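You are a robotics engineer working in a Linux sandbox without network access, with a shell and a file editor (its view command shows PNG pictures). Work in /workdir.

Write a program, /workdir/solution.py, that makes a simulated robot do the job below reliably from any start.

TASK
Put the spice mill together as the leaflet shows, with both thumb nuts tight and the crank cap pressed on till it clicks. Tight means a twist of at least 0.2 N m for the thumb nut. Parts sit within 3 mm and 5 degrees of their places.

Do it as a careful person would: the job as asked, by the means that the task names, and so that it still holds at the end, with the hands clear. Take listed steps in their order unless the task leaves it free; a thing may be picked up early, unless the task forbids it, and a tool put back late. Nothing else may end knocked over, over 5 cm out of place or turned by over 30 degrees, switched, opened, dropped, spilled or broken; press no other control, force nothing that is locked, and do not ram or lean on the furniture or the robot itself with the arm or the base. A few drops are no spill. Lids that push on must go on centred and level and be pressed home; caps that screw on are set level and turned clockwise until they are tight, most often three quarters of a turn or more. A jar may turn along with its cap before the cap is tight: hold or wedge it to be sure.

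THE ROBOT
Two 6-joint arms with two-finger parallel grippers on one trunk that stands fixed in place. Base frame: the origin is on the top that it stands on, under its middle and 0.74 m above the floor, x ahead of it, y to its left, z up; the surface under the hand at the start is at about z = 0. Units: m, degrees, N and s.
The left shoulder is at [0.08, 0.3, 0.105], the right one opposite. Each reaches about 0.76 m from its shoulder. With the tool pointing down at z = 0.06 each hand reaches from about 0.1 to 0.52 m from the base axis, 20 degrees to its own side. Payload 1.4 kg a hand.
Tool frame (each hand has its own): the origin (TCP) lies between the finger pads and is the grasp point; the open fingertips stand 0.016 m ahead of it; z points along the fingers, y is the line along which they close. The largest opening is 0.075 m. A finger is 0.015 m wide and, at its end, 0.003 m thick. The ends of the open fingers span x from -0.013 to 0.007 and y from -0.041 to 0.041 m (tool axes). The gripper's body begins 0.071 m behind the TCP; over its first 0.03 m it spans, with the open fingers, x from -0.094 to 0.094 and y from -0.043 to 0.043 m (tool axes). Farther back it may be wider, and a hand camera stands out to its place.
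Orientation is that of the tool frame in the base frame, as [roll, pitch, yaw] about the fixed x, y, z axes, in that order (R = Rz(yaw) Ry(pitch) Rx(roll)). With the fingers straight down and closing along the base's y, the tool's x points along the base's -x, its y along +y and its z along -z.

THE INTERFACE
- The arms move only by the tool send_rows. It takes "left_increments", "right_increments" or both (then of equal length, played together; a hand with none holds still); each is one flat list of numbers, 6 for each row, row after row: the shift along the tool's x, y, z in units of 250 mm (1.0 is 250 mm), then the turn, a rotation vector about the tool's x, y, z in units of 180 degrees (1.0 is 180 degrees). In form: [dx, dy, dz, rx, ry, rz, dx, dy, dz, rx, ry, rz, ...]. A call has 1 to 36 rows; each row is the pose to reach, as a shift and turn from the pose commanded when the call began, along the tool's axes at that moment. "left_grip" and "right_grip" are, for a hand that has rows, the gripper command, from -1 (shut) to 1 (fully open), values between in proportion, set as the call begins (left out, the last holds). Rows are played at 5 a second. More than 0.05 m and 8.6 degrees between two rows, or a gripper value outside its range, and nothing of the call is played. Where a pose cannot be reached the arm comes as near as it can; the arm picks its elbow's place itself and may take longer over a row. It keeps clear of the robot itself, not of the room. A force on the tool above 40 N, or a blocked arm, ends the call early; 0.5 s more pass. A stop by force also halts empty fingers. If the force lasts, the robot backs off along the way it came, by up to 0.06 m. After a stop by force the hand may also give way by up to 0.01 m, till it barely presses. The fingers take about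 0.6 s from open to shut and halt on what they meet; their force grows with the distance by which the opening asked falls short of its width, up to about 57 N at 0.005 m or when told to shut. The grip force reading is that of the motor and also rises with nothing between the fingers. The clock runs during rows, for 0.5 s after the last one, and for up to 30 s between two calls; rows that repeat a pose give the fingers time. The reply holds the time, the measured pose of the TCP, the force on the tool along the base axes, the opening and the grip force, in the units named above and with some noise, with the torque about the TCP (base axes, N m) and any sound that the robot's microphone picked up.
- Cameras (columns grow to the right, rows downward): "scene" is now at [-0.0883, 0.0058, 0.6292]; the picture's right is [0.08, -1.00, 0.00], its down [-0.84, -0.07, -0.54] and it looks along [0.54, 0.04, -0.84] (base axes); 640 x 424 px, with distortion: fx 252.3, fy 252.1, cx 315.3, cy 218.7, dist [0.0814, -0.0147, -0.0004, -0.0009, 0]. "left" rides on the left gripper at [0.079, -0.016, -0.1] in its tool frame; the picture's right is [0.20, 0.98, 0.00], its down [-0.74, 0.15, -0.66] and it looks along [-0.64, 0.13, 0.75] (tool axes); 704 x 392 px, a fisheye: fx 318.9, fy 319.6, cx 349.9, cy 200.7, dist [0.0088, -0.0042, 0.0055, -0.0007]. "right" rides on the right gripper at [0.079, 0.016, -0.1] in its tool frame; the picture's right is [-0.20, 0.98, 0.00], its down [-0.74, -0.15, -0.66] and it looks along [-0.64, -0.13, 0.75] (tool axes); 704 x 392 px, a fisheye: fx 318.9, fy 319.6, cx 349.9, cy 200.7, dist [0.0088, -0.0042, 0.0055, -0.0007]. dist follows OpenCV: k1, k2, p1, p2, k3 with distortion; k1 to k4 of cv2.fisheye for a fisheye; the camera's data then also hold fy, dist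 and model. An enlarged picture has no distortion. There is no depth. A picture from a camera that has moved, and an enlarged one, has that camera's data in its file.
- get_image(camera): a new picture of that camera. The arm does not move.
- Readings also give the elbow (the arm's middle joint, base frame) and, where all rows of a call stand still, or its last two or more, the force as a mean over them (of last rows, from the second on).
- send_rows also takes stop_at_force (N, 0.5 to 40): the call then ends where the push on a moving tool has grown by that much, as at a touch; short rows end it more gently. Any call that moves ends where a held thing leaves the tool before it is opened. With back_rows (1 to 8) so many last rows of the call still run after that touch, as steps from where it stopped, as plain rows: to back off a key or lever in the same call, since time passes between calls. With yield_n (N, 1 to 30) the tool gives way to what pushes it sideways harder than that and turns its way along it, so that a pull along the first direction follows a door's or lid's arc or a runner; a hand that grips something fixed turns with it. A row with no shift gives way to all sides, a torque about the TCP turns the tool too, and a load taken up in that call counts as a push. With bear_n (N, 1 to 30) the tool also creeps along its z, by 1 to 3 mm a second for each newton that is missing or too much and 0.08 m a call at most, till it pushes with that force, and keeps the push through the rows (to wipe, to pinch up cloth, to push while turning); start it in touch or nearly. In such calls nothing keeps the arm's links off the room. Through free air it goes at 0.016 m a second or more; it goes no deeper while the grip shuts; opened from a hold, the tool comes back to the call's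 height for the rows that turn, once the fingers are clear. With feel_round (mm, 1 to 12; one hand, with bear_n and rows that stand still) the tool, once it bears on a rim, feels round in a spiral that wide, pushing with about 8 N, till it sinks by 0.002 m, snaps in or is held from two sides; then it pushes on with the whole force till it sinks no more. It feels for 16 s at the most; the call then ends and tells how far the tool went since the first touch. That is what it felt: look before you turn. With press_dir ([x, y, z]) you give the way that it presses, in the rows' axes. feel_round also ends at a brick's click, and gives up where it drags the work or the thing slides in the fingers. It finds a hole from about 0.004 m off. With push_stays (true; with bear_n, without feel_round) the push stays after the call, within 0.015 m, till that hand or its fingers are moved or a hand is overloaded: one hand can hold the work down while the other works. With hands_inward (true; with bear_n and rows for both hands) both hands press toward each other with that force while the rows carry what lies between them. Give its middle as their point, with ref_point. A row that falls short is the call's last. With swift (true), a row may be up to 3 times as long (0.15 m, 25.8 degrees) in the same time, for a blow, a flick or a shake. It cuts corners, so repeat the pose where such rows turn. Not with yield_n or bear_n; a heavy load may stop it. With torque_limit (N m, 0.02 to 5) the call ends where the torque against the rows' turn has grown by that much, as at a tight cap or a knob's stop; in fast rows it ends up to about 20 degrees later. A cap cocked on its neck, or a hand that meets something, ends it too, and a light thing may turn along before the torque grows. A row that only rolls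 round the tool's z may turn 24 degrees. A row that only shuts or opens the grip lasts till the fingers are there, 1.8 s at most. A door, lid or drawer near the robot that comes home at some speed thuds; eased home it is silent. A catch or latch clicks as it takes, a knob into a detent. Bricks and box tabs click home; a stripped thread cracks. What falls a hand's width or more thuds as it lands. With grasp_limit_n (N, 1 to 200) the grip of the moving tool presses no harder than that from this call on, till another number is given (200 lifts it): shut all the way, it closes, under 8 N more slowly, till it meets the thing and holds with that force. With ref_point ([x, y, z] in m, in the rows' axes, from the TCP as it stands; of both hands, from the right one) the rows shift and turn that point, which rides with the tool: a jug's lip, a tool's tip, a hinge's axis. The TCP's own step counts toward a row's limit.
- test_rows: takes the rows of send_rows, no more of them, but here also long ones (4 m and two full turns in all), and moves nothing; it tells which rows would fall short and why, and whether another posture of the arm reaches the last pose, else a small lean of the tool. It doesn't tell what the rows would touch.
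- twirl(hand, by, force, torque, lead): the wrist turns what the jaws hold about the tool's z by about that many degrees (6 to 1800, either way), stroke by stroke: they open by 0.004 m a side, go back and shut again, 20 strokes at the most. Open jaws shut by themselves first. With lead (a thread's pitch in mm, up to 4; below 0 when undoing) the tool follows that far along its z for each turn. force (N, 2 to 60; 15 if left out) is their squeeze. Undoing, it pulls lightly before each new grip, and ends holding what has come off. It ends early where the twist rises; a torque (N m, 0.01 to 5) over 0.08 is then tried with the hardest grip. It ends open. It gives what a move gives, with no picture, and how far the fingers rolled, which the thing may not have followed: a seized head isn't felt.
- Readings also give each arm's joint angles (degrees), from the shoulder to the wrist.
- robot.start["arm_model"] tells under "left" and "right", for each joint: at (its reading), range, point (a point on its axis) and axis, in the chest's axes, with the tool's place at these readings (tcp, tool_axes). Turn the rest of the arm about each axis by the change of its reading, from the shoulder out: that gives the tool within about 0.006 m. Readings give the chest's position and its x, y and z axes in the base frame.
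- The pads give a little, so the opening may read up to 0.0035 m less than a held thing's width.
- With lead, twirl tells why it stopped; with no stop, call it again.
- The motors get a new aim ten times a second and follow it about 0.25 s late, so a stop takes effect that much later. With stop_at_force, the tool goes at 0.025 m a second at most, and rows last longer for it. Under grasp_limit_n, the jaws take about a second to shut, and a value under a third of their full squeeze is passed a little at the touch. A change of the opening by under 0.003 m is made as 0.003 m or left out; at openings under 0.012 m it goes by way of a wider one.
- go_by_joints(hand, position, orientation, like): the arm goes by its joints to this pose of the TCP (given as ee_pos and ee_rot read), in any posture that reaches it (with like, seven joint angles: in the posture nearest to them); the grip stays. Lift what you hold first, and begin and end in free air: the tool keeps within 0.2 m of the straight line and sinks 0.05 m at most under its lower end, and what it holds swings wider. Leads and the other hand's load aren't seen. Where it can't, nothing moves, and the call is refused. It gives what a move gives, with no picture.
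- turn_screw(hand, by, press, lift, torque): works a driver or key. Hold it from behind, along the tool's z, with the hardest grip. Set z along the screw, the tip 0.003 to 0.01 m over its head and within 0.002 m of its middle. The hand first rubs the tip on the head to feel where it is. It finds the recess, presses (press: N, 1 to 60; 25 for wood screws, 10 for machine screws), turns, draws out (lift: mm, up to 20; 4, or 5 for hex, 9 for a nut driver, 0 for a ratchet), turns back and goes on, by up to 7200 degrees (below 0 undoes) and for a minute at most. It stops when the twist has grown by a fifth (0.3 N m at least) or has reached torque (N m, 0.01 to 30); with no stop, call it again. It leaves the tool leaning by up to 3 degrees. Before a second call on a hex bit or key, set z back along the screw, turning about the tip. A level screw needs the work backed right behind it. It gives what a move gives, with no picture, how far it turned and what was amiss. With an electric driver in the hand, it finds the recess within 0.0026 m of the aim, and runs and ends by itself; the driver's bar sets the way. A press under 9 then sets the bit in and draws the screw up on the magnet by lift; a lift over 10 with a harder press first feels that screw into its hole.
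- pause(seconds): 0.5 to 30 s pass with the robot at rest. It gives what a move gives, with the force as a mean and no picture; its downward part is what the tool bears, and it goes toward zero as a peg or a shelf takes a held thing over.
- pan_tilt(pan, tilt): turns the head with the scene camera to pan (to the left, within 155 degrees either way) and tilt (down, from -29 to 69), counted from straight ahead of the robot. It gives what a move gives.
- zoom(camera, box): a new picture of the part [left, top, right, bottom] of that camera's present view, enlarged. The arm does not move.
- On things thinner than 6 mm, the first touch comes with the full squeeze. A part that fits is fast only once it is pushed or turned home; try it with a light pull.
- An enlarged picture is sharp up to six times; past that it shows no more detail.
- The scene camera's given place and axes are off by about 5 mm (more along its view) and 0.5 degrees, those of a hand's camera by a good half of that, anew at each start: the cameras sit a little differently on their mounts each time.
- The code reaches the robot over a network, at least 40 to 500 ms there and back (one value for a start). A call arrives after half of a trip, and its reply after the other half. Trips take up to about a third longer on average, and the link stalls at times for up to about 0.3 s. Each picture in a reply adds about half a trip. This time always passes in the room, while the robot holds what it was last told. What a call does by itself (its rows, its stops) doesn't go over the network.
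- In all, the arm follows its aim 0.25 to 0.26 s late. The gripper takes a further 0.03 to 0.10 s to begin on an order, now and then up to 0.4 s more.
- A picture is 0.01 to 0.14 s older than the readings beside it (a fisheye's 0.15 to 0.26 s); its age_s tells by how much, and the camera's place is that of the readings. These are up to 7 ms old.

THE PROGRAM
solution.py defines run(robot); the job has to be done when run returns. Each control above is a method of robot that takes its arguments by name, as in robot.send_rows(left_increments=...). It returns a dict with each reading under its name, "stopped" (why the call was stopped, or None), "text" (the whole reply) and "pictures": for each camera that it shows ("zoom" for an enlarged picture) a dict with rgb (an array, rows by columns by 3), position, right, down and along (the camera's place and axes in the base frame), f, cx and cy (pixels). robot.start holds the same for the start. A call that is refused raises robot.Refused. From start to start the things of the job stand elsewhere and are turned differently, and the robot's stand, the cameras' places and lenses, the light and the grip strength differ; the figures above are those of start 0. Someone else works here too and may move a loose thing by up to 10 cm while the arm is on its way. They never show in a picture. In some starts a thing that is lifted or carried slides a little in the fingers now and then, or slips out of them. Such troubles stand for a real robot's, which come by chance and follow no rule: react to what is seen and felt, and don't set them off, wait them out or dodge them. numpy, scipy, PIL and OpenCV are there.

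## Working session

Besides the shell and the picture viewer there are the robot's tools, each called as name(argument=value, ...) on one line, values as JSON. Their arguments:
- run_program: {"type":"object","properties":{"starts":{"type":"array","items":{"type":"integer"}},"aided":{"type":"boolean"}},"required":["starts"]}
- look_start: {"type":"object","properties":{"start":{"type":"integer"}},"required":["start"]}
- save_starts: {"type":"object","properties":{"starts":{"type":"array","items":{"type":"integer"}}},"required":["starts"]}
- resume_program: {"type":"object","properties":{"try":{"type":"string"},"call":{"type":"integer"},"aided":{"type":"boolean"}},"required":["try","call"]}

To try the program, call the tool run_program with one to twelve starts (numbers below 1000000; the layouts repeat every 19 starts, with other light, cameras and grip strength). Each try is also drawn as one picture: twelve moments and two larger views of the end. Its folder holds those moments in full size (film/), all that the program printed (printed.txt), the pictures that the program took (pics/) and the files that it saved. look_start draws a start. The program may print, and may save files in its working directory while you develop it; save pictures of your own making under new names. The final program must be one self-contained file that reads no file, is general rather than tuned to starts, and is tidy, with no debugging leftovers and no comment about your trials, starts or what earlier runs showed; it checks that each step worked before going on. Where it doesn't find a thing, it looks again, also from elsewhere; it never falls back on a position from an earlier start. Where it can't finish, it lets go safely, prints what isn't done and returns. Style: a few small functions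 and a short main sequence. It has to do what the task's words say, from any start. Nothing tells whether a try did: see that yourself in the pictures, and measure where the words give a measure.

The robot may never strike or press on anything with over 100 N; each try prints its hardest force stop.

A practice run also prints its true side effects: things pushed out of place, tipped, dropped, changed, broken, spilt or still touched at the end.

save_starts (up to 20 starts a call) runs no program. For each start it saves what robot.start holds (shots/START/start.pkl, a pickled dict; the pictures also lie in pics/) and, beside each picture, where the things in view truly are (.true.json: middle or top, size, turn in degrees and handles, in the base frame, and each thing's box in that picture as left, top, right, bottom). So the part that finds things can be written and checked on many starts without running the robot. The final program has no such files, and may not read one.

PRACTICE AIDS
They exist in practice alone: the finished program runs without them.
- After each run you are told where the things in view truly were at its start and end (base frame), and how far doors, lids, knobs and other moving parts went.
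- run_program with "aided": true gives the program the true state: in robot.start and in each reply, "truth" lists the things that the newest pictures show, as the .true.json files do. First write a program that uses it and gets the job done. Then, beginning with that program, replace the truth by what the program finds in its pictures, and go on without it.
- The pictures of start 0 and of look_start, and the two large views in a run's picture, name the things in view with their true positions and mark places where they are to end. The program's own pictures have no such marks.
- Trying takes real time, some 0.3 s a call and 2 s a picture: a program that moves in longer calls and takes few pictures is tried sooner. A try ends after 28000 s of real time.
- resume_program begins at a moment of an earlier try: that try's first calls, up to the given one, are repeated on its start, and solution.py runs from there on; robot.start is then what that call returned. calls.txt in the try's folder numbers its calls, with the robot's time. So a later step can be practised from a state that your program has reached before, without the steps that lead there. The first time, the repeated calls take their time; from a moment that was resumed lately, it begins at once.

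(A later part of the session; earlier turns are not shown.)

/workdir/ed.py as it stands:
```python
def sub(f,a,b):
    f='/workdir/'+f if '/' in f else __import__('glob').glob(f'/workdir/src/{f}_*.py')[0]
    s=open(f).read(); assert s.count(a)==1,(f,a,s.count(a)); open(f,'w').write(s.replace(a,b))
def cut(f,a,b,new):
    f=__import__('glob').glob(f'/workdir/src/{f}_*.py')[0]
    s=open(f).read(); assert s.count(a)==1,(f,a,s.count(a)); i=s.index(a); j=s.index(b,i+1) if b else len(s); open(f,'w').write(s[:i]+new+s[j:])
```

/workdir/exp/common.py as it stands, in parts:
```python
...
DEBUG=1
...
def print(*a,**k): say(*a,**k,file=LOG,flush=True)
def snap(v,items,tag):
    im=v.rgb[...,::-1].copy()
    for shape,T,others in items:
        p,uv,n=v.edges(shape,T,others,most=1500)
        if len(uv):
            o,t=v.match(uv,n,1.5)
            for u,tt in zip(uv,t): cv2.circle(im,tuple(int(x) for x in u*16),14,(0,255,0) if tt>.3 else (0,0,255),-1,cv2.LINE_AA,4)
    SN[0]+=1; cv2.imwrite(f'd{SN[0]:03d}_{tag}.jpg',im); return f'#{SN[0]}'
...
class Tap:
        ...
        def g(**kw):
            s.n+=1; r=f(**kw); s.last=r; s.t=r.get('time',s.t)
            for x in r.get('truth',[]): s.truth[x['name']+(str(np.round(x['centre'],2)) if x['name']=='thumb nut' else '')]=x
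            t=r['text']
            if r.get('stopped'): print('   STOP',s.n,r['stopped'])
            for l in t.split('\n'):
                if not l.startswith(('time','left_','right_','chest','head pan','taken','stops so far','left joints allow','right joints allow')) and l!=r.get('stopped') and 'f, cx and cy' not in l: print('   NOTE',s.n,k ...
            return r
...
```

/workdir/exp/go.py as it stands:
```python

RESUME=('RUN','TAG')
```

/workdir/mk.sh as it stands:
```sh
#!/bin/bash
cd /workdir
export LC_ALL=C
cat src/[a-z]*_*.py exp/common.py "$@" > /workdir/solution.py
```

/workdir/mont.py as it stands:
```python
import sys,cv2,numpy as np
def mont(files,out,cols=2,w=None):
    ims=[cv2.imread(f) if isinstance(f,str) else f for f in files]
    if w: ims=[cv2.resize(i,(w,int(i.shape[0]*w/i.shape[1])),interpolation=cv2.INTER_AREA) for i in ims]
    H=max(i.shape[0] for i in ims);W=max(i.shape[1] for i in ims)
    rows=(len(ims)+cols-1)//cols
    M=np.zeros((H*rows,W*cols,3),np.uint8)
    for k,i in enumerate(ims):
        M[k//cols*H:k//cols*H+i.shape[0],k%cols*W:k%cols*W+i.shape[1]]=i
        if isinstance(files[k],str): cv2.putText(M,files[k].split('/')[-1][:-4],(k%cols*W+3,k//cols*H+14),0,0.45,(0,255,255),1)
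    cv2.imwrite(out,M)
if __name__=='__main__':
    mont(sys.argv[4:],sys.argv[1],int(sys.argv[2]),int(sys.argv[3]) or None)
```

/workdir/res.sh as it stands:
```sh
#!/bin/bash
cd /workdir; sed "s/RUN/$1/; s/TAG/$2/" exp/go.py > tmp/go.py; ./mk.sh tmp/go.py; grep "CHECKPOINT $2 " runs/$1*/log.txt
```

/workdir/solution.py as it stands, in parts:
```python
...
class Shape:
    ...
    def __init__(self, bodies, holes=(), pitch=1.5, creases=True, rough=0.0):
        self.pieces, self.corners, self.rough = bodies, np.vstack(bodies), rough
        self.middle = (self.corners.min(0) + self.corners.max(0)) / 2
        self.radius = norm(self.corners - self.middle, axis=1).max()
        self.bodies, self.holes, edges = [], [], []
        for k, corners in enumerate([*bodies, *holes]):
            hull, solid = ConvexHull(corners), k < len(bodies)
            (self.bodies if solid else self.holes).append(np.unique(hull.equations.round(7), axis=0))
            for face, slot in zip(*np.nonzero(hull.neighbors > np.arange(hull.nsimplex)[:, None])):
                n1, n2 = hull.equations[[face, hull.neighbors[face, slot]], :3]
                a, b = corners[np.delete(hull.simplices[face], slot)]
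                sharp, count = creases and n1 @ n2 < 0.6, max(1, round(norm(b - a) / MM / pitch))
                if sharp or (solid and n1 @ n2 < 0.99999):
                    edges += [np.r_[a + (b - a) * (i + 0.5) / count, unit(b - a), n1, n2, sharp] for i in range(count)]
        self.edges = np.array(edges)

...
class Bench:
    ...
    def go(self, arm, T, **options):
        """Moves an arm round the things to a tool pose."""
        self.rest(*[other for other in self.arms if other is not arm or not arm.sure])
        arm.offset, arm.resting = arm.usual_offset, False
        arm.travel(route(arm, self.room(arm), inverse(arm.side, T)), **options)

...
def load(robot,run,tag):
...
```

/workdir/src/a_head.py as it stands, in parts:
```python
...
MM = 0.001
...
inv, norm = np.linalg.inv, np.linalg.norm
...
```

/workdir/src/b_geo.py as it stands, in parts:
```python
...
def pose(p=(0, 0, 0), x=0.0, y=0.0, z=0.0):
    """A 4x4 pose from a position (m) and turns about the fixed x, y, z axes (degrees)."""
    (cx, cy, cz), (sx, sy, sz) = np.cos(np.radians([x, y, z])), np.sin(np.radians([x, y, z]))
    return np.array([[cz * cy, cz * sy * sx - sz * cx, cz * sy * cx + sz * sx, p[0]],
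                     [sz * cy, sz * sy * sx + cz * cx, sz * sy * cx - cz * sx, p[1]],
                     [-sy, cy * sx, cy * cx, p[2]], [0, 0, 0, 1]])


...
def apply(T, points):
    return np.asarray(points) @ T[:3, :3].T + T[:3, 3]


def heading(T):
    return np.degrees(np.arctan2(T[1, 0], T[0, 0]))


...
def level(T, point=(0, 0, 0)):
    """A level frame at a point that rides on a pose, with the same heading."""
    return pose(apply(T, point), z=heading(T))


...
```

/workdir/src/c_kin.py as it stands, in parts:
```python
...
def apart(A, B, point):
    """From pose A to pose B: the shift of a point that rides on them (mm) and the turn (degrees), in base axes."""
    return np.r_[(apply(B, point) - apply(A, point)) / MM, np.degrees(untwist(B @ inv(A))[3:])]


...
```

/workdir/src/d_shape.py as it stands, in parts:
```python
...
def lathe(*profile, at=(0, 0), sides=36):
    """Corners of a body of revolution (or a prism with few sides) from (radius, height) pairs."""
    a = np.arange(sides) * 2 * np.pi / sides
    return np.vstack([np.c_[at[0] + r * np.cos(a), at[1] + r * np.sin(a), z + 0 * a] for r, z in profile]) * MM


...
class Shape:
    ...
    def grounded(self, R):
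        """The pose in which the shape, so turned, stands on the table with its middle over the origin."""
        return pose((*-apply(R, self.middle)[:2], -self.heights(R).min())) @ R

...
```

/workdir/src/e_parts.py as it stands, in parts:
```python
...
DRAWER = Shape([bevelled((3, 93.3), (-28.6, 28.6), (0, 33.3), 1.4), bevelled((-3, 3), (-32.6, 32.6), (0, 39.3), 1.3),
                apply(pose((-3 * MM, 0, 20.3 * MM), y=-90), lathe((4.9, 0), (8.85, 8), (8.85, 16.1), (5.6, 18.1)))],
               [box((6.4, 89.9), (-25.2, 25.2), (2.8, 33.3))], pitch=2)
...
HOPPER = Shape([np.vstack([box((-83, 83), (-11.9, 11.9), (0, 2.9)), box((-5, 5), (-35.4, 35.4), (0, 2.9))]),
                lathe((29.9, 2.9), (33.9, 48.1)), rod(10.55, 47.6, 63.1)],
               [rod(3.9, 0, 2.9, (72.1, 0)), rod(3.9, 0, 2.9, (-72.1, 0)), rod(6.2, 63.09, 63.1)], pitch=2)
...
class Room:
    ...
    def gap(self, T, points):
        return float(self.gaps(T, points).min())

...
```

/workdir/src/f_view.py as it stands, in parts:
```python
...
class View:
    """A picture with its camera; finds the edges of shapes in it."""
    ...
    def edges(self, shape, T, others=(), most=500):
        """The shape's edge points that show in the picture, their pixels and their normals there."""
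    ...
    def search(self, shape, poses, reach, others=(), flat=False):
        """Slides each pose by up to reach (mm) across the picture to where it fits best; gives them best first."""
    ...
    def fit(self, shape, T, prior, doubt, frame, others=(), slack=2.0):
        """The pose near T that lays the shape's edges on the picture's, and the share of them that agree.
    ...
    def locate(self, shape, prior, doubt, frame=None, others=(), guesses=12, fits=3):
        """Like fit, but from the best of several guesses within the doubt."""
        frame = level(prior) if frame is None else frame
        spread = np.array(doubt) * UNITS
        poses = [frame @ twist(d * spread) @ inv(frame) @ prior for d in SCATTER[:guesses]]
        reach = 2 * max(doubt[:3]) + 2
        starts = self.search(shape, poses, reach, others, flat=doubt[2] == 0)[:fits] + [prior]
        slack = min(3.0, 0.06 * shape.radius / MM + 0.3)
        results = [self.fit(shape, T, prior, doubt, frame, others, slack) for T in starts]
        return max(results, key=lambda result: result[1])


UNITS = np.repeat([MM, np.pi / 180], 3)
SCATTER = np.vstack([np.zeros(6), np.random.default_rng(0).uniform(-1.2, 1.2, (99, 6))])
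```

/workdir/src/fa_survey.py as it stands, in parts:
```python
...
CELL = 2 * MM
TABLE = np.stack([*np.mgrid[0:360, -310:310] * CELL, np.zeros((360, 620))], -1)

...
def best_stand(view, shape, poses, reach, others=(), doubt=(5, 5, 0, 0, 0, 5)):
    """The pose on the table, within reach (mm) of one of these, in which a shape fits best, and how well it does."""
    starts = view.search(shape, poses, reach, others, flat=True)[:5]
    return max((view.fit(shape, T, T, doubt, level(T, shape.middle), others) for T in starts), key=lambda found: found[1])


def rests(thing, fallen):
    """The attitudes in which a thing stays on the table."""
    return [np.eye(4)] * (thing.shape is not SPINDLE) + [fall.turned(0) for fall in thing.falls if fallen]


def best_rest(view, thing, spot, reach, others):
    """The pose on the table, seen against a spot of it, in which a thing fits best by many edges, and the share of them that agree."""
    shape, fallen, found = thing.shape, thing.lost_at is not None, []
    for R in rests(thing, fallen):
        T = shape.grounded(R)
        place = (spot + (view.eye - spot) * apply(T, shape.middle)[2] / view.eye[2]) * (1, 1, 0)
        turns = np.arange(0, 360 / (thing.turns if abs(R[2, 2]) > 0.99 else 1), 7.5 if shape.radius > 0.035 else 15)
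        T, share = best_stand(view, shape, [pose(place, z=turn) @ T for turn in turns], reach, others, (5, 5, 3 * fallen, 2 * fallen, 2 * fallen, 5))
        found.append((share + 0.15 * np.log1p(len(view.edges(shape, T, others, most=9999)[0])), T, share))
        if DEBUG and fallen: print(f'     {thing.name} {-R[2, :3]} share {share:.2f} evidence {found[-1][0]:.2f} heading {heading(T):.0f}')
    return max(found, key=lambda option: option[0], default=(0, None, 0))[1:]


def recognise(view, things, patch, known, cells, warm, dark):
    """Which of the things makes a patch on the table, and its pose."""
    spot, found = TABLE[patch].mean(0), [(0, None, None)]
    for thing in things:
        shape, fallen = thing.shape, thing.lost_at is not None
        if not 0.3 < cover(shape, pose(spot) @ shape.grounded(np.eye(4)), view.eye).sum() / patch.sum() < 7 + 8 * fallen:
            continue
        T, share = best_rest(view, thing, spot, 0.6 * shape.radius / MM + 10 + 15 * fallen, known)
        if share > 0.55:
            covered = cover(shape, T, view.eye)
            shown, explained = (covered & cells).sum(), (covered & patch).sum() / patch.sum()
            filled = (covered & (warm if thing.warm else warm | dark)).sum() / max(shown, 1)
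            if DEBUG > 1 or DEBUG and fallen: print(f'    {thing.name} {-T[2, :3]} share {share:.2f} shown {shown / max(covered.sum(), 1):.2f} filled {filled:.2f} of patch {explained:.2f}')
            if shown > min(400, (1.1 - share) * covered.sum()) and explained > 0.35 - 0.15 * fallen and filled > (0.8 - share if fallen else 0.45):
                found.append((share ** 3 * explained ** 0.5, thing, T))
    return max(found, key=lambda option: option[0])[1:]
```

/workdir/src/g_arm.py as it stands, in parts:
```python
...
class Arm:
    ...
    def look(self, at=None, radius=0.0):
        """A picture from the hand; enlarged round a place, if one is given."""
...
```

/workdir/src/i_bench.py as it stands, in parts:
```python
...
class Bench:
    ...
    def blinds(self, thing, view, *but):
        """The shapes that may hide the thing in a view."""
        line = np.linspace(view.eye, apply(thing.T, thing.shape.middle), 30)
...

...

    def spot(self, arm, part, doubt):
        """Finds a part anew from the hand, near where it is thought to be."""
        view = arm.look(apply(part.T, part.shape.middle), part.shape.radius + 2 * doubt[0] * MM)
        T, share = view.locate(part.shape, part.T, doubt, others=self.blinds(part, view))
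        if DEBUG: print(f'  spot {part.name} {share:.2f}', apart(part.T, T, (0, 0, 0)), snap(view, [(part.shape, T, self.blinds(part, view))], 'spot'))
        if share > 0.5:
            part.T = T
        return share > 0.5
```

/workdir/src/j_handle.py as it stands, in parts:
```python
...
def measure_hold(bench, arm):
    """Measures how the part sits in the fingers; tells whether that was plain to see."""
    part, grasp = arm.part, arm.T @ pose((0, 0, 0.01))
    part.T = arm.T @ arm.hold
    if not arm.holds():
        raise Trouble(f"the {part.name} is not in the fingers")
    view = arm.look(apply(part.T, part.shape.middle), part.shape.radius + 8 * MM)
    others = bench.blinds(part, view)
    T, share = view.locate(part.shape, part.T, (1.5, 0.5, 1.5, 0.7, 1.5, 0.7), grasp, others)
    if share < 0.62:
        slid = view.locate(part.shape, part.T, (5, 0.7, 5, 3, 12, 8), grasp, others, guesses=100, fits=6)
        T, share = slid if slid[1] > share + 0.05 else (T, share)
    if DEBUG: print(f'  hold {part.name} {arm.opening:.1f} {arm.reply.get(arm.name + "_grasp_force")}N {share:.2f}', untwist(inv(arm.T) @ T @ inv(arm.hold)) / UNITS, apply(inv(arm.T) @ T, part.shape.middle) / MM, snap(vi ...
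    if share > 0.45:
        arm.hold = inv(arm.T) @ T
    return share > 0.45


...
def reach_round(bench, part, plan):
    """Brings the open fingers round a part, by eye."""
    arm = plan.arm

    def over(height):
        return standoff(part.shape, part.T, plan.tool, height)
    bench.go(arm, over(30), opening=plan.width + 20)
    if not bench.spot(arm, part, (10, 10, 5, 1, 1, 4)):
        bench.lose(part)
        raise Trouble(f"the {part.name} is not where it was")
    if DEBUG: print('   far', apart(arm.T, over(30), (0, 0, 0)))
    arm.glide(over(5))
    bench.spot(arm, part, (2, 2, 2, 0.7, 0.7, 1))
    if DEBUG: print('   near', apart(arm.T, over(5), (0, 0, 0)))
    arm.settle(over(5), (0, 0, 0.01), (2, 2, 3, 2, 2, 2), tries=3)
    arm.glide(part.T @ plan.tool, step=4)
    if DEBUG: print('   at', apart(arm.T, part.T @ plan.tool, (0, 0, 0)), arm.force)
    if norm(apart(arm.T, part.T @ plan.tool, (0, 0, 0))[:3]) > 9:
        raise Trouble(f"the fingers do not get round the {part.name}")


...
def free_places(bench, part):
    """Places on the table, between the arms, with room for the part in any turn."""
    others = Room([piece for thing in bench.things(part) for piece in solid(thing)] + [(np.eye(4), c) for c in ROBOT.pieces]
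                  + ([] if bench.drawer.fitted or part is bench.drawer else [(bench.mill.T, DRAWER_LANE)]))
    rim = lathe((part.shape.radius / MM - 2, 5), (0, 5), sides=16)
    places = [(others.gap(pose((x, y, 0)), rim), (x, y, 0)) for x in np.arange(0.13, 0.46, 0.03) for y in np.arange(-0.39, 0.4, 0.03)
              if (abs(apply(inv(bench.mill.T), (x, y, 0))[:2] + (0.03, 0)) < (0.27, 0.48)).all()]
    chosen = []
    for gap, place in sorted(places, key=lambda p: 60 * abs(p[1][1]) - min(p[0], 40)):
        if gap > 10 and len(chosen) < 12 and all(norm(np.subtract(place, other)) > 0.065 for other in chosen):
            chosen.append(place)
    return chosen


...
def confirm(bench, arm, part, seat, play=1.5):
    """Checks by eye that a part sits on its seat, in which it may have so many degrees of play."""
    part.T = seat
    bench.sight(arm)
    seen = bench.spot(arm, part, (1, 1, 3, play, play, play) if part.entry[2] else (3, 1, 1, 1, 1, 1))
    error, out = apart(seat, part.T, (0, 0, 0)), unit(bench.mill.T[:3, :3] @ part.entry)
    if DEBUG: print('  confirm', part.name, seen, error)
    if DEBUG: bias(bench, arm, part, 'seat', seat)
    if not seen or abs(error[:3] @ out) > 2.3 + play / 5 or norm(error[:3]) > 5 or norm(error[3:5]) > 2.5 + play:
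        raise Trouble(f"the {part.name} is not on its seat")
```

```bash
cd /workdir && rm -f tmp/a.png; r=runs/056_start25; python3 mont.py tmp/a.png 3 520 $r/d067* $r/d068* $r/d072* $r/d102* $r/d108* runs/056_start28/d029*
```

```text
(no output)
```

View /workdir/tmp/a.png

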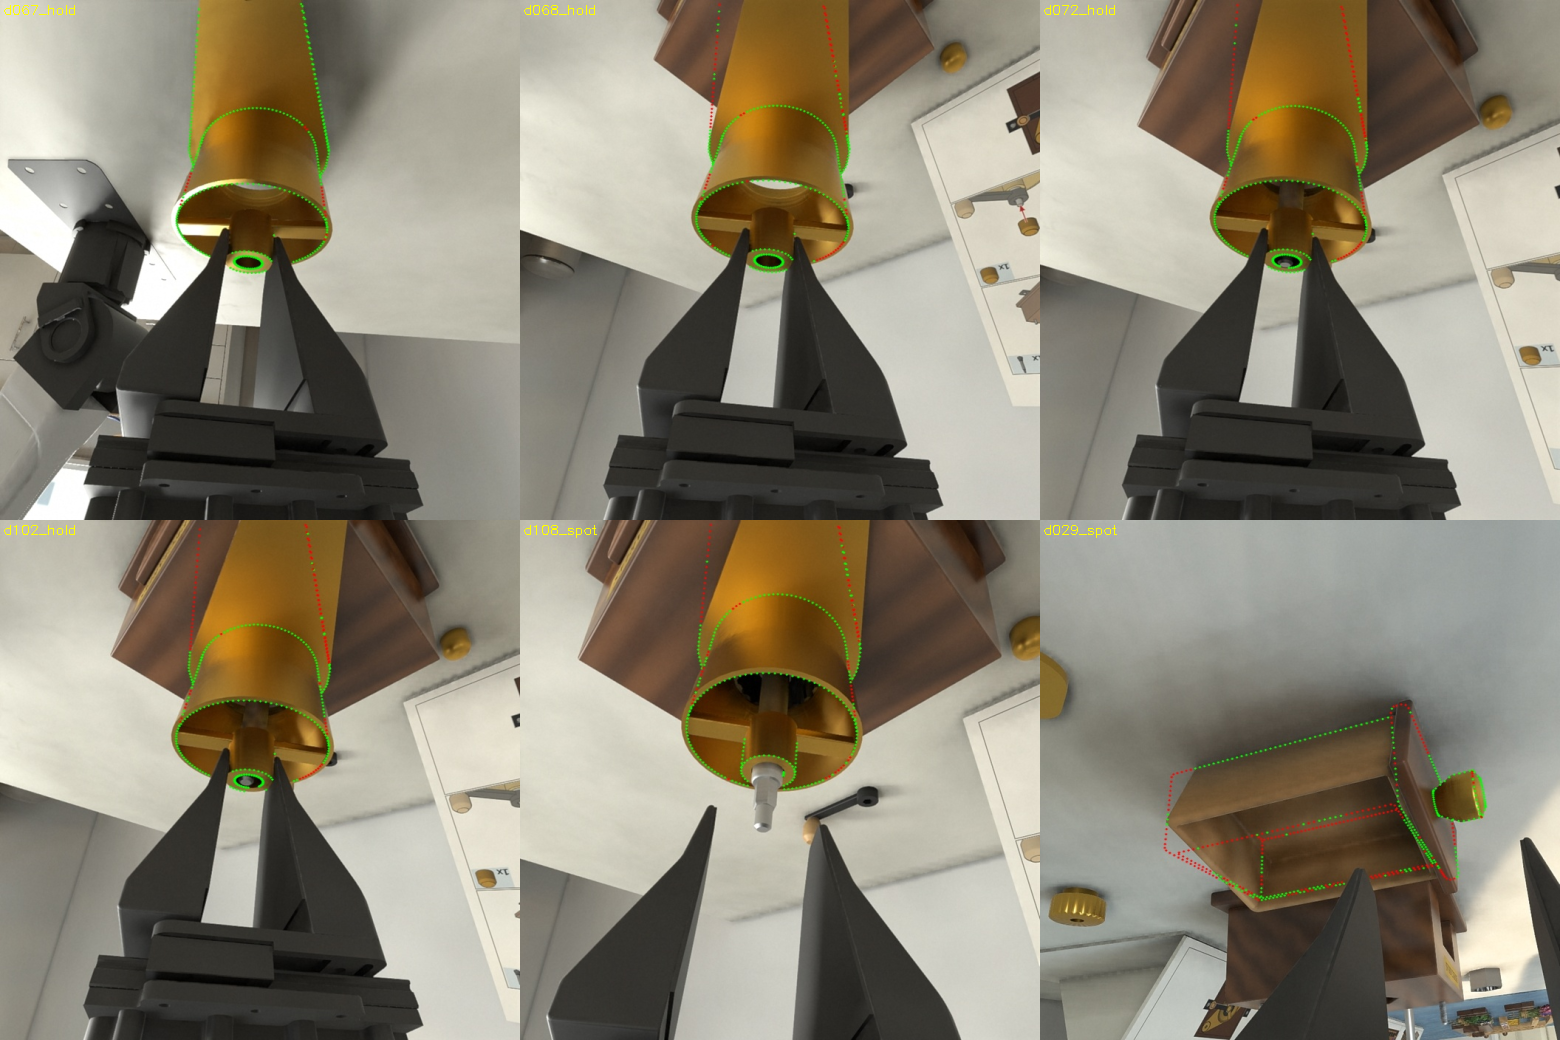

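```bash
cd /workdir && python3 - <<'E'
from ed import *
sub('f','''        return max(results, key=lambda result: result[1])

''','''        return max(results, key=lambda result: result[1])

    def merit(self, shape, found, others):
        """How good a fit is: by the share of the edges that agree, and by their number."""
        return found[1] + 0.15 * np.log1p(len(self.edges(shape, found[0], others, most=9999)[0]))

    def askew(self, shape, found, prior, doubt, frame, others):
        """A fit, or if it is poor, a clearly better one from a wide search."""
        wide = self.locate(shape, prior, doubt, frame, others, guesses=100, fits=6) if found[1] < 0.62 else found
        return wide if wide[1] > found[1] + 0.05 else found

    def twisted(self, shape, found, others):
        """A fit, or a clearly better one with the shape turned about its own axis."""
        starts = self.search(shape, [found[0] @ pose(z=turn) for turn in range(-39, 40, 3)], 2, others)[:3]
        best = max((self.fit(shape, T, T, (1, 1, 1, 0.5, 0.5, 3), T, others) for T in starts), key=lambda fit: self.merit(shape, fit, others))
        if DEBUG and best[1] > found[1] + 0.03: print(f'   twisted {found[1]:.2f} {best[1]:.2f} {self.merit(shape, best, others) - self.merit(shape, found, others):.2f}', heading(inv(found[0]) @ best[0]))
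        return best if self.merit(shape, best, others) > self.merit(shape, found, others) + 0.05 else found

''')
cut('fa','def best_rest(','def recognise(','''def best_rest(view, thing, spot, reach, others):
    """The pose on the table, seen against a spot of it, in which a thing fits best, and the share of its edges that agree."""
    shape, fallen, fits = thing.shape, thing.lost_at is not None, []
    for R in rests(thing, fallen):
        T = shape.grounded(R)
        place = (spot + (view.eye - spot) * apply(T, shape.middle)[2] / view.eye[2]) * (1, 1, 0)
        turns = np.arange(0, 360 / (thing.turns if abs(R[2, 2]) > 0.99 else 1), 7.5 if shape.radius > 0.035 else 15)
        fits.append(best_stand(view, shape, [pose(place, z=turn) @ T for turn in turns], reach, others, (5, 5, 3 * fallen, 2 * fallen, 2 * fallen, 5)))
        if DEBUG and fallen: print(f'     {thing.name} {-R[2, :3]} share {fits[-1][1]:.2f} merit {view.merit(shape, fits[-1], others):.2f} heading {heading(fits[-1][0]):.0f}')
    best = max(fits, key=lambda fit: view.merit(shape, fit, others), default=(None, 0))
    if fallen and shape.radius > 0.035 and best[1] > 0.35:
        best = view.askew(shape, best, best[0], PROPPED, level(best[0], shape.middle), others)
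    return best


''')
sub('fa','TABLE = np.stack','PROPPED = (8, 8, 8, 14, 14, 8)\nTABLE = np.stack')
cut('i','    def spot(',None,'''    def spot(self, arm, part, doubt, propped=False):
        """Finds a part anew from the hand, near where it is thought to be; if asked, also propped on something."""
        view = arm.look(apply(part.T, part.shape.middle), part.shape.radius + 2 * doubt[0] * MM)
        others = self.blinds(part, view)
        found = view.locate(part.shape, part.T, doubt, others=others)
        if propped and found[1] < 0.5:
            found = view.askew(part.shape, found, part.T, PROPPED, level(part.T, part.shape.middle), others)
        T, share = view.twisted(part.shape, found, others) if part.turns < 6 else found
        if DEBUG: print(f'  spot {part.name} {share:.2f}', apart(part.T, T, (0, 0, 0)), snap(view, [(part.shape, T, others)], 'spot'))
        if share > 0.5:
            part.T = T
        return share > 0.5


''')
cut('j','    T, share = view.locate(part.shape, part.T, (1.5, 0.5','    if DEBUG: print(f\'  hold','''    found = view.locate(part.shape, part.T, (1.5, 0.5, 1.5, 0.7, 1.5, 0.7), grasp, others)
    found = view.askew(part.shape, found, part.T, (5, 0.7, 5, 3, 12, 8), grasp, others)
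    T, share = view.twisted(part.shape, found, others) if part.turns < 6 else found
''')
sub('j','bench.spot(arm, part, (10, 10, 5, 1, 1, 4))','bench.spot(arm, part, (10, 10, 5, 1, 1, 4), propped=part.shape.radius > 0.035)')
sub('j','''    rim = lathe((part.shape.radius / MM - 2, 5), (0, 5), sides=16)
    places = [(others.gap(pose((x, y, 0)), rim),''','''    disc = lathe(*[(r, 5) for r in np.linspace(0, part.shape.radius / MM - 2, 5)], sides=24)
    places = [(others.gap(pose((x, y, 0)), disc),''')
sub('j','norm(error[3:5]) > 2.5 + play:','norm(error[3:5]) > 2.5 + play or abs(error[5]) > 4 * play:')
E
grep -n "0.035" src/*.py | cut -c1-120; cat tmp/p1.sh; ./res.sh 056_start25 2
```

```text
src/fa_survey.py:58:        turns = np.arange(0, 360 / (thing.turns if abs(R[2, 2]) > 0.99 else 1), 7.5 if shape.radius 
src/fa_survey.py:62:    if fallen and shape.radius > 0.035 and best[1] > 0.35:
src/i_bench.py:170:            if thing.lost_at is not None and thing.falls and thing.shape.radius < 0.035:
src/j_handle.py:47:    if not bench.spot(arm, part, (10, 10, 5, 1, 1, 4), propped=part.shape.radius > 0.035):
(python3 tmp/p1.py 0 1 2 3 4 5 6 7 8 9 > tmp/p1a.txt &  python3 tmp/p1.py 10 11 12 13 14 15 16 17 18 > tmp/p1b.txt; wait); cat tmp/p1a.txt tmp/p1b.txt | awk '/^==/{printf "\n%s %s:",$2,$3; next} /^time/{printf " [%ss]",$2; next} /^plan/{n=NF; s=$(n-3); if(s<1 || $2=="drawer") printf " %s %s %s/%s/%s |",$(n-4),s,$(n-2),$(n-1),$n; next} /^relay/{printf " RELAY %s %s %s %s |",$2,$3,$4,$5; next} /swing/{gsub(/[(),]/,""); if($5<45) printf " swing %s |",$5; next} {printf " %s |",$0}'
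CHECKPOINT 2 193 t 306.6
```

```bash
cd /workdir && python3 - <<'E'
from ed import *
sub('d','        self.bodies, self.holes, edges = [], [], []','        self.small = self.radius < 35 * MM\n        self.bodies, self.holes, edges = [], [], []')
sub('fa','7.5 if shape.radius > 0.035 else 15','15 if shape.small else 7.5')
sub('fa','if fallen and shape.radius > 0.035 and','if fallen and not shape.small and')
sub('i','thing.shape.radius < 0.035','thing.shape.small')
sub('j','propped=part.shape.radius > 0.035','propped=not part.shape.small')
E
./res.sh 056_start25 2; cat >> solution.py <<'E'

def fit_nut(bench,nut): raise SystemExit
E
```

```text
CHECKPOINT 2 193 t 306.6
```

resume_program(try="056_start25", call=193, aided=true)

```text
start 25: the program crashed; ended at 309 s after 0 calls; force stops 0; side effects: none; picture: runs/057_start25/film.png
truly, at the start (base frame, m): mill drawer middle [0.306, -0.135, 0.02], turned 172.0 degrees; ring burr middle [0.189, 0.176, 0.013], turned -114.0 degrees; burr spindle middle [0.346, 0.315, 0.063], turned -105.0 degrees; brass hopper middle [0.284, -0.32, 0.032], turned -45.0 degrees; mill crank middle [0.53, -0.105, 0.016], turned -91.0 degrees; thumb nut middle [0.417, -0.101, 0.009], turned 31.0 degrees; thumb nut middle [0.335, 0.177, 0.009], turned -155.0 degrees; crank cap middle [0.454, 0.097, 0.009], turned 57.0 degrees; spindle block middle [0.346, 0.315, 0.008], turned -105.0 degrees; leaflet middle [0.603, 0.244, 0.133], turned -94.0 degrees
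truly, at the end (base frame, m): mill drawer middle [0.29, 0.031, 0.029], turned -90.0 degrees; ring burr middle [0.325, 0.031, 0.073], turned -30.0 degrees; burr spindle middle [0.324, 0.03, 0.107], turned -151.0 degrees; brass hopper middle [0.284, -0.32, 0.032], turned -45.0 degrees; mill crank middle [0.53, -0.105, 0.016], turned -91.0 degrees; thumb nut middle [0.417, -0.101, 0.009], turned 31.0 degrees; thumb nut middle [0.335, 0.177, 0.009], turned -155.0 degrees; crank cap middle [0.454, 0.097, 0.009], turned 57.0 degrees; spindle block middle [0.345, 0.315, 0.008], turned -105.0 degrees; leaflet middle [0.603, 0.244, 0.133], turned -94.0 degrees
Traceback (most recent call last):
  File "solution.py", line 1803, in run
    bench = Bench(robot)
  File "solution.py", line 970, in __init__
    self.robot, self.arms = robot, [Arm(robot, "left"), Arm(robot, "right")]
                                    ~~~^^^^^^^^^^^^^^^
  File "solution.py", line 642, in __init__
    self.mount = self.given_mount = inv(self.reading) @ camera_pose(robot.start["pictures"][name])
                                                                    ~~~~~~~~~~~~~~~~~~~~~~~^^^^^^
KeyError: 'left'
```

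```bash
cd /workdir && ls runs | tail -2; grep -E "hopper|twisted|route|dip|Mishap" runs/057*/log.txt | cut -c1-130 | head -50
```

```text
056_start32
057_start25
```

```bash
cd /workdir && python3 - <<'E'
from ed import *
sub('k','''    bench = Bench(robot)
    if DEBUG and RESUME: bench = load(robot.r, *RESUME)
''','''    bench = Bench(robot)
''')
open('exp/go.py','w').write("\nRESUME=('RUN','TAG')\nRealBench=Bench\ndef Bench(robot):\n    global Bench\n    Bench=RealBench\n    return load(robot.r,*RESUME)\n")
E
./res.sh 056_start25 2; cat >> solution.py <<'E'

def fit_nut(bench,nut): raise SystemExit
E
```

```text
CHECKPOINT 2 193 t 306.6
```

resume_program(try="056_start25", call=193, aided=true)

```text
start 25: the program ran to its end; ended at 456 s after 75 calls; force stops 0; side effects: none; picture: runs/058_start25/film.png
truly, at the start (base frame, m): mill drawer middle [0.306, -0.135, 0.02], turned 172.0 degrees; ring burr middle [0.189, 0.176, 0.013], turned -114.0 degrees; burr spindle middle [0.346, 0.315, 0.063], turned -105.0 degrees; brass hopper middle [0.284, -0.32, 0.032], turned -45.0 degrees; mill crank middle [0.53, -0.105, 0.016], turned -91.0 degrees; thumb nut middle [0.417, -0.101, 0.009], turned 31.0 degrees; thumb nut middle [0.335, 0.177, 0.009], turned -155.0 degrees; crank cap middle [0.454, 0.097, 0.009], turned 57.0 degrees; spindle block middle [0.346, 0.315, 0.008], turned -105.0 degrees; leaflet middle [0.603, 0.244, 0.133], turned -94.0 degrees
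truly, at the end (base frame, m): mill drawer middle [0.29, 0.031, 0.029], turned -90.0 degrees; ring burr middle [0.325, 0.031, 0.073], turned -30.0 degrees; burr spindle middle [0.324, 0.03, 0.107], turned -151.0 degrees; brass hopper middle [0.324, 0.031, 0.106], turned -45.0 degrees; mill crank middle [0.53, -0.105, 0.016], turned -91.0 degrees; thumb nut middle [0.417, -0.101, 0.009], turned 31.0 degrees; thumb nut middle [0.335, 0.177, 0.009], turned -155.0 degrees; crank cap middle [0.454, 0.097, 0.009], turned 57.0 degrees; spindle block middle [0.345, 0.315, 0.008], turned -105.0 degrees
```

```bash
cd /workdir && ls runs | tail -2; grep -E "hopper|twisted|route|dip|Mishap" runs/058*/log.txt | cut -c1-130 | head -50
```

```text
057_start25
058_start25
  check hopper shown 1.00 share 0.85
plan hopper -1.3 right21 32 -90
relay 2.2 right hopper 21 0 [ 0.25 -0.18] 90
  spot hopper 0.85 [-6.5  -2.39 -3.24 -0.04  1.    0.38] #1
  spot hopper 0.81 [ 2.47  0.21 -0.02  0.04 -0.32  0.05] #2
  hold hopper 19.8 56.9N 0.79 [ 0.26 -0.03 -0.04  0.02 -0.02 -0.17] [-0.78  0.07 33.83] #3
  hold hopper 19.8 57.3N 0.78 [ 0.17  0.11 -0.17  0.04 -0.03 -0.02] [-0.63  0.15 33.65] #4
plan hopper 1.3 left21 24 180
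  spot hopper 0.87 [ 3.54 -0.82  3.8  -0.88  0.24  0.24] #5
  spot hopper 0.86 [-1.35 -0.71 -1.13 -0.04  0.02 -0.21] #6
  hold hopper 19.8 56.7N 0.86 [-0.28  0.07 -1.03  0.12  0.03  0.01] [10.21  0.31 33.43] #7
  hold hopper 19.8 56.8N 0.86 [ 0.02 -0.07 -0.07 -0.05 -0.05  0.07] [10.2   0.28 33.36] #8
   dip (0, 0) [ 0.06  0.73 -6.64  1.14  1.71 -0.31] [-1.1  1.2 -2.7]
  hold hopper 19.8 56.8N 0.84 [ 0.08 -0.07 -0.3   0.01  0.09 -0.  ] [10.33  0.2  33.05] #11
   dip (0, 0) [ 0.23  0.75 -4.77  0.85  1.17  0.1 ] [-0.8  0.2 -1.4]
  spot hopper 0.81 [-0.5   0.83  0.85  0.21  0.37 -0.15] #17
  confirm hopper True [-0.5   0.83  0.85  0.21  0.37 -0.15]
  BIAS seat hopper 0.81 along -1.11 of 186 [-0.36  0.75  0.83] in tool [17.67  0.49 72.44]
```

```bash
cd /workdir && cat > exp/twist.py <<'E'

real_twisted=View.twisted
TW=np.random.default_rng(1)
def twisted(s,shape,found,others):
    out=real_twisted(s,shape,found,others)
    if shape is not DRAWER and out[1]>.6:
        a=TW.choice([-1,1])*TW.uniform(3,30); P=out[0]@pose(z=a)
        f=s.locate(shape,P,(1,1,1,.7,.7,.7),P,others); g=real_twisted(s,shape,f,others)
        print('   TW','hopper' if shape is HOPPER else 'crank',round(a),f'{out[1]:.2f} {f[1]:.2f} {g[1]:.2f}',round(heading(inv(out[0])@g[0]),1))
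    return out
View.twisted=twisted
E
./mk.sh exp/twist.py
```

```text
(no output)
```

run_program(starts=[28,33,34,35,36,37,38,39], aided=true)

```text
start 28: the program ran to its end; ended at 371 s after 182 calls; force stops 0; side effects: none; picture: runs/059_start28/film.png
truly, at the start (base frame, m): mill drawer middle [0.146, 0.148, 0.02], turned 152.0 degrees; ring burr middle [0.25, 0.506, 0.013], turned -67.0 degrees; burr spindle middle [0.354, 0.456, 0.063], turned -109.0 degrees; brass hopper middle [0.391, -0.121, 0.032], turned 126.0 degrees; mill crank middle [0.12, -0.155, 0.016], turned -70.0 degrees; thumb nut middle [0.269, 0.043, 0.009], turned 103.0 degrees; thumb nut middle [0.467, 0.076, 0.009], turned 146.0 degrees; crank cap middle [0.328, 0.364, 0.009], turned 15.0 degrees; leaflet middle [0.573, 0.367, 0.133], turned -94.0 degrees; spindle block middle [0.354, 0.456, 0.008], turned -109.0 degrees
truly, at the end (base frame, m): mill drawer middle [0.289, 0.18, 0.029], turned -89.0 degrees; ring burr middle [0.326, 0.182, 0.081], turned -89.0 degrees; burr spindle middle [0.354, 0.456, 0.063], turned -109.0 degrees; brass hopper middle [0.391, -0.121, 0.032], turned 126.0 degrees; mill crank middle [0.12, -0.155, 0.016], turned -70.0 degrees; thumb nut middle [0.269, 0.043, 0.009], turned 103.0 degrees; thumb nut middle [0.467, 0.076, 0.009], turned 146.0 degrees; crank cap middle [0.328, 0.364, 0.009], turned 15.0 degrees; leaflet middle [0.573, 0.367, 0.133], turned -94.0 degrees
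130 the left arm was stopped (stopped in row 22 (left hand): the held thing left the tool; the 
162 no hand can take the ring burr 
167 no hand can take the ring burr 
170 no hand can take the ring burr 
173 no hand can take the ring burr 
176 no hand can take the ring burr 
179 no hand can take the ring burr 
['fit the ring burr', 'fit the spindle', 'fit the hopper', 'fit the thumb nut', 'fit the thumb nut', 'fit the crank', 'fit the crank cap', 'point the crank']

start 33: the program ran to its end; ended at 1419 s after 890 calls; force stops 0; side effects: none; picture: runs/059_start33/film.png
truly, at the start (base frame, m): mill drawer middle [0.126, -0.058, 0.02], turned -30.0 degrees; ring burr middle [0.24, 0.163, 0.013], turned 7.0 degrees; burr spindle middle [0.38, 0.096, 0.063], turned -124.0 degrees; brass hopper middle [0.495, -0.263, 0.032], turned -109.0 degrees; mill crank middle [0.26, -0.382, 0.016], turned 83.0 degrees; thumb nut middle [0.464, -0.113, 0.009], turned 151.0 degrees; thumb nut middle [0.314, -0.471, 0.009], turned 89.0 degrees; crank cap middle [0.291, 0.179, 0.009], turned -86.0 degrees; spindle block middle [0.38, 0.096, 0.008], turned -124.0 degrees; leaflet middle [0.605, 0.186, 0.133], turned -91.0 degrees; wooden key middle [0.315, 0.711, 0.006], turned -87.0 degrees
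truly, at the end (base frame, m): mill drawer middle [0.29, -0.07, 0.029], turned -90.0 degrees; ring burr middle [0.325, -0.07, 0.073], turned -30.0 degrees; burr spindle middle [0.324, -0.07, 0.107], turned -149.0 degrees; brass hopper middle [0.324, -0.07, 0.106], turned -45.0 degrees; mill crank middle [0.324, -0.107, 0.157], turned -90.0 degrees; thumb nut middle [0.274, -0.019, 0.086], turned -61.0 degrees; thumb nut middle [0.376, -0.121, 0.086], turned 4.0 degrees; crank cap middle [0.324, -0.071, 0.163], turned -93.0 degrees
[]

start 34: the program ran to its end; ended at 1337 s after 861 calls; force stops 0; side effects: none; picture: runs/059_start34/film.png
truly, at the start (base frame, m): mill drawer middle [0.173, 0.141, 0.02], turned 9.0 degrees; ring burr middle [0.173, -0.045, 0.013], turned 109.0 degrees; burr spindle middle [0.304, 0.264, 0.063], turned -118.0 degrees; brass hopper middle [0.504, -0.332, 0.032], turned -55.0 degrees; mill crank middle [0.288, -0.394, 0.016], turned -95.0 degrees; thumb nut middle [0.441, -0.153, 0.009], turned 111.0 degrees; thumb nut middle [0.322, 0.083, 0.009], turned 169.0 degrees; crank cap middle [0.227, 0.04, 0.009], turned 77.0 degrees; spindle block middle [0.304, 0.264, 0.008], turned -118.0 degrees; leaflet middle [0.602, 0.211, 0.133], turned -94.0 degrees; wooden key middle [0.315, 0.711, 0.006], turned -87.0 degrees
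truly, at the end (base frame, m): mill drawer middle [0.29, -0.071, 0.029], turned -90.0 degrees; ring burr middle [0.325, -0.07, 0.073], turned 90.0 degrees; burr spindle middle [0.324, -0.07, 0.107], turned -151.0 degrees; brass hopper middle [0.324, -0.07, 0.106], turned -45.0 degrees; mill crank middle [0.324, -0.107, 0.157], turned -91.0 degrees; thumb nut middle [0.274, -0.019, 0.086], turned -140.0 degrees; thumb nut middle [0.376, -0.121, 0.086], turned 142.0 degrees; crank cap middle [0.324, -0.071, 0.163], turned 75.0 degrees; spindle block middle [0.303, 0.264, 0.008], turned -118.0 degrees; leaflet middle [0.602, 0.211, 0.133], turned -94.0 degrees
[]

start 35: the program ran to its end; ended at 1399 s after 835 calls; force stops 0; side effects: none; picture: runs/059_start35/film.png
truly, at the start (base frame, m): mill drawer middle [0.256, 0.276, 0.02], turned 70.0 degrees; ring burr middle [0.171, -0.093, 0.013], turned 98.0 degrees; burr spindle middle [0.408, 0.189, 0.063], turned -101.0 degrees; brass hopper middle [0.434, -0.046, 0.032], turned -94.0 degrees; mill crank middle [0.261, -0.184, 0.016], turned 168.0 degrees; thumb nut middle [0.181, -0.399, 0.009], turned 149.0 degrees; thumb nut middle [0.266, -0.365, 0.009], turned -100.0 degrees; crank cap middle [0.415, -0.266, 0.009], turned -17.0 degrees; spindle block middle [0.408, 0.189, 0.008], turned -101.0 degrees; leaflet middle [0.607, 0.207, 0.133], turned -96.0 degrees; wooden key middle [0.315, 0.711, 0.006], turned -87.0 degrees
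truly, at the end (base frame, m): mill drawer middle [0.29, -0.07, 0.029], turned -90.0 degrees; ring burr middle [0.325, -0.07, 0.073], turned 90.0 degrees; burr spindle middle [0.324, -0.07, 0.107], turned -150.0 degrees; brass hopper middle [0.324, -0.07, 0.106], turned -45.0 degrees; mill crank middle [0.324, -0.107, 0.157], turned -90.0 degrees; thumb nut middle [0.274, -0.019, 0.086], turned -91.0 degrees; thumb nut middle [0.376, -0.121, 0.086], turned -123.0 degrees; crank cap middle [0.324, -0.071, 0.163], turned 24.0 degrees; spindle block middle [0.407, 0.19, 0.008], turned -101.0 degrees
[]

start 36: the program ran to its end; ended at 720 s after 515 calls; force stops 0; side effects: none; picture: runs/059_start36/film.png
truly, at the start (base frame, m): mill drawer middle [0.213, 0.361, 0.02], turned -49.0 degrees; ring burr middle [0.162, 0.498, 0.013], turned -9.0 degrees; burr spindle middle [0.373, 0.367, 0.063], turned -98.0 degrees; brass hopper middle [0.188, -0.06, 0.032], turned 159.0 degrees; mill crank middle [0.153, 0.105, 0.016], turned -40.0 degrees; thumb nut middle [0.196, 0.183, 0.009], turned 143.0 degrees; thumb nut middle [0.532, 0.195, 0.009], turned -154.0 degrees; crank cap middle [0.437, 0.157, 0.009], turned -8.0 degrees; spindle block middle [0.373, 0.367, 0.008], turned -98.0 degrees; leaflet middle [0.58, 0.464, 0.133], turned -84.0 degrees
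truly, at the end (base frame, m): mill drawer middle [0.213, 0.361, 0.02], turned -49.0 degrees; ring burr middle [0.162, 0.498, 0.013], turned -9.0 degrees; burr spindle middle [0.372, 0.429, 0.017], turned 128.0 degrees; brass hopper middle [0.188, -0.06, 0.032], turned 159.0 degrees; mill crank middle [0.321, -0.176, 0.016], turned -90.0 degrees; thumb nut middle [0.381, 0.005, 0.009], turned 131.0 degrees; thumb nut middle [0.532, 0.195, 0.009], turned -154.0 degrees; spindle block middle [0.373, 0.367, 0.008], turned -98.0 degrees
144 the drawer is not to be found 
206 the drawer is not to be found 
267 the drawer is not to be found 
329 the drawer is not to be found 
390 the drawer is not to be found 
451 the drawer is not to be found 
510 the drawer is not to be found 
['fit the drawer', 'fit the ring burr', 'fit the spindle', 'fit the hopper', 'fit the thumb nut', 'fit the thumb nut', 'fit the crank', 'fit the crank cap', 'point the crank']

start 37: the program ran to its end; ended at 1622 s after 809 calls; force stops 0; side effects: none; picture: runs/059_start37/film.png
truly, at the start (base frame, m): mill drawer middle [0.26, 0.234, 0.02], turned -92.0 degrees; ring burr middle [0.471, 0.164, 0.013], turned -175.0 degrees; burr spindle middle [0.472, 0.269, 0.063], turned -123.0 degrees; brass hopper middle [0.436, -0.17, 0.032], turned -156.0 degrees; mill crank middle [0.224, -0.214, 0.016], turned -151.0 degrees; thumb nut middle [0.188, -0.103, 0.009], turned 175.0 degrees; thumb nut middle [0.334, -0.296, 0.009], turned -64.0 degrees; crank cap middle [0.292, 0.116, 0.009], turned -115.0 degrees; spindle block middle [0.472, 0.269, 0.008], turned -123.0 degrees; leaflet middle [0.629, 0.18, 0.133], turned -90.0 degrees
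truly, at the end (base frame, m): mill drawer middle [0.29, -0.021, 0.029], turned -90.0 degrees; ring burr middle [0.325, -0.02, 0.073], turned 150.0 degrees; burr spindle middle [0.324, -0.02, 0.107], turned -151.0 degrees; brass hopper middle [0.324, -0.019, 0.106], turned 134.0 degrees; mill crank middle [0.324, -0.056, 0.157], turned -91.0 degrees; thumb nut middle [0.274, 0.031, 0.086], turned 167.0 degrees; thumb nut middle [0.376, -0.071, 0.086], turned -59.0 degrees; crank cap middle [0.324, -0.02, 0.162], turned -138.0 degrees
[]

start 38: the program ran to its end; ended at 1417 s after 708 calls; force stops 0; side effects: none; picture: runs/059_start38/film.png
truly, at the start (base frame, m): mill drawer middle [0.131, 0.158, 0.02], turned -140.0 degrees; ring burr middle [0.183, 0.41, 0.013], turned 13.0 degrees; burr spindle middle [0.38, 0.508, 0.063], turned -83.0 degrees; brass hopper middle [0.539, -0.054, 0.032], turned 16.0 degrees; mill crank middle [0.138, 0.031, 0.016], turned -44.0 degrees; thumb nut middle [0.251, 0.034, 0.009], turned -29.0 degrees; thumb nut middle [0.133, -0.16, 0.009], turned -130.0 degrees; crank cap middle [0.415, 0.32, 0.009], turned -14.0 degrees; leaflet middle [0.581, 0.453, 0.133], turned -103.0 degrees; spindle block middle [0.38, 0.508, 0.008], turned -83.0 degrees
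truly, at the end (base frame, m): mill drawer middle [0.288, 0.18, 0.029], turned -89.0 degrees; ring burr middle [0.325, 0.18, 0.073], turned 30.0 degrees; burr spindle middle [0.324, 0.18, 0.107], turned -149.0 degrees; brass hopper middle [0.324, 0.18, 0.106], turned -45.0 degrees; mill crank middle [0.325, 0.143, 0.157], turned -90.0 degrees; thumb nut middle [0.376, 0.129, 0.086], turned -167.0 degrees; thumb nut middle [0.274, 0.231, 0.086], turned -101.0 degrees; crank cap middle [0.324, 0.179, 0.163], turned -43.0 degrees
[]

start 39: the program ran to its end; ended at 2127 s after 1311 calls; force stops 0; side effects: none; picture: runs/059_start39/film.png
truly, at the start (base frame, m): mill drawer middle [0.176, -0.065, 0.02], turned -177.0 degrees; ring burr middle [0.395, 0.071, 0.013], turned -12.0 degrees; burr spindle middle [0.254, 0.168, 0.063], turned -123.0 degrees; brass hopper middle [0.548, -0.31, 0.032], turned 50.0 degrees; mill crank middle [0.327, -0.386, 0.016], turned -93.0 degrees; thumb nut middle [0.464, 0.012, 0.009], turned 167.0 degrees; thumb nut middle [0.36, -0.204, 0.009], turned 98.0 degrees; crank cap middle [0.119, 0.124, 0.009], turned -164.0 degrees; spindle block middle [0.254, 0.168, 0.008], turned -123.0 degrees; leaflet middle [0.623, 0.175, 0.133], turned -90.0 degrees; wooden key middle [0.315, 0.711, 0.006], turned -87.0 degrees
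truly, at the end (base frame, m): mill drawer middle [0.29, -0.071, 0.029], turned -90.0 degrees; ring burr middle [0.325, -0.069, 0.073], turned -30.0 degrees; burr spindle middle [0.325, -0.07, 0.107], turned -150.0 degrees; brass hopper middle [0.325, -0.07, 0.106], turned 134.0 degrees; mill crank middle [0.325, -0.107, 0.157], turned -90.0 degrees; thumb nut middle [0.376, -0.121, 0.086], turned -121.0 degrees; thumb nut middle [0.274, -0.019, 0.086], turned -136.0 degrees; crank cap middle [0.325, -0.071, 0.163], turned 135.0 degrees; spindle block middle [0.253, 0.169, 0.008], turned -123.0 degrees
[]
```

```bash
cd /workdir && awk '/CHECKPOINT 0/{f=1} f' runs/059_start28/log.txt | grep -v "^  check" | cut -c1-150 | head -64; echo; grep -h "   TW" runs/059*/log.txt | awk '{e=$7<0?-$7:$7; n[$2]++; if(e>2){b[$2]++; print}} END{for(k in n)print k,n[k],b[k]}'; grep -h "twisted" runs/059*/log.txt | wc -l
```

```text
CHECKPOINT 0 119 t 250.0
plan ring burr 8.7 left44 0 0
  spot ring burr 0.72 [-2.29 -3.74  0.1  -0.1   0.26 -0.35] #43
   far [-1.94 -4.07  1.04  0.07 -0.17 -0.6 ]
  spot ring burr 0.65 [-0.75  1.64 -0.29  0.02  0.06  0.23] #44
   near [-0.37 -0.62 -0.32 -0.35  0.31 -0.27]
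   at [ 0.74 -0.04  0.82 -0.04 -0.1  -0.23] [ 0.  -0.1  2.4]
  hold ring burr 43.3 59.2N 0.65 [ 0.73  0.18  0.04 -0.11 -0.03 -0.02] [-1.74  0.2  17.28] #45
   STOP 130 stopped in row 22 (left hand): the held thing left the tool; the commanded pose is now the measured one
Mishap: the left arm was stopped (stopped in row 22 (left hand): the held thing left the tool; the commanded pose is now the measured one).
  patch [0.1  0.24] 18 None #46
     ring burr [-0. -0. -1.] share 0.30 merit 0.89 heading 2
     ring burr [-0.  1. -0.] share 0.24 merit 1.05 heading 87
     ring burr [-0. -0.  1.] share 0.80 merit 1.27 heading -32
    ring burr [-0.   -0.01  1.  ] share 0.80 shown 0.00 filled 0.00 of patch 0.00
  patch [0.43 0.18] 244 None #47
     ring burr [-0. -0. -1.] share 0.14 merit 0.92 heading 28
     ring burr [-0.  1. -0.] share 0.22 merit 0.93 heading 178
     ring burr [-0. -0.  1.] share 0.20 merit 0.98 heading -91
  patch [0.11 0.38] 108 None #48
     ring burr [-0. -0. -1.] share 0.26 merit 1.04 heading 14
     ring burr [-0.  1. -0.] share 0.21 merit 0.97 heading 43
     ring burr [-0. -0.  1.] share 0.22 merit 1.00 heading -77
  patch [0.35 0.41] 93 None #49
  patch [ 0.1  -0.16] 18 None #50
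     ring burr [-0. -0. -1.] share 0.23 merit 1.03 heading -0
     ring burr [-0.  1. -0.] share 0.61 merit 1.45 heading 159
     ring burr [-0. -0.  1.] share 0.27 merit 1.06 heading -44
    ring burr [0.01 1.   0.01] share 0.61 shown 0.64 filled 0.55 of patch 1.00
  patch [0.4  0.49] 162 ring burr #51
     ring burr [-0. -0. -1.] share 0.12 merit 0.94 heading 12
     ring burr [-0.  1. -0.] share 0.23 merit 1.00 heading 167
     ring burr [-0. -0.  1.] share 0.17 merit 0.96 heading -61
  inspect ring burr 0.23 #52
Mishap: no hand can take the ring burr.
Mishap: no hand can take the ring burr.
Mishap: no hand can take the ring burr.
Mishap: no hand can take the ring burr.
Mishap: no hand can take the ring burr.
Mishap: no hand can take the ring burr.
Not done: fit the ring burr, fit the spindle, fit the hopper, fit the thumb nut, fit the thumb nut, fit the crank, fit the crank cap, point the crank.
TRUTH mill drawer [-46.43   4.14  29.  ] -89.0 0 [0.01, 0.049]
TRUTH ring burr [-9.49  7.08 81.  ] -89.0 20 [0.058, 0.104]
TRUTH burr spindle [ 11.49 281.71  63.  ] -109.0 0 [0.008, 0.118]
TRUTH brass hopper [  63.24 -294.16   32.  ] 126.0 0 [0.0, 0.063]
TRUTH mill crank [-206.81 -335.07   16.  ] -70.0 0 [0.0, 0.033]
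TRUTH thumb nut [ -62.92 -133.33    9.  ] 103.0 0 [0.0, 0.018]
TRUTH thumb nut [134.17 -95.28   9.  ] 146.0 0 [0.0, 0.018]
TRUTH crank cap [-12.15 189.08   9.  ] 15.0 0 [0.0, 0.018]

hopper 44 
crank 46 
92
```

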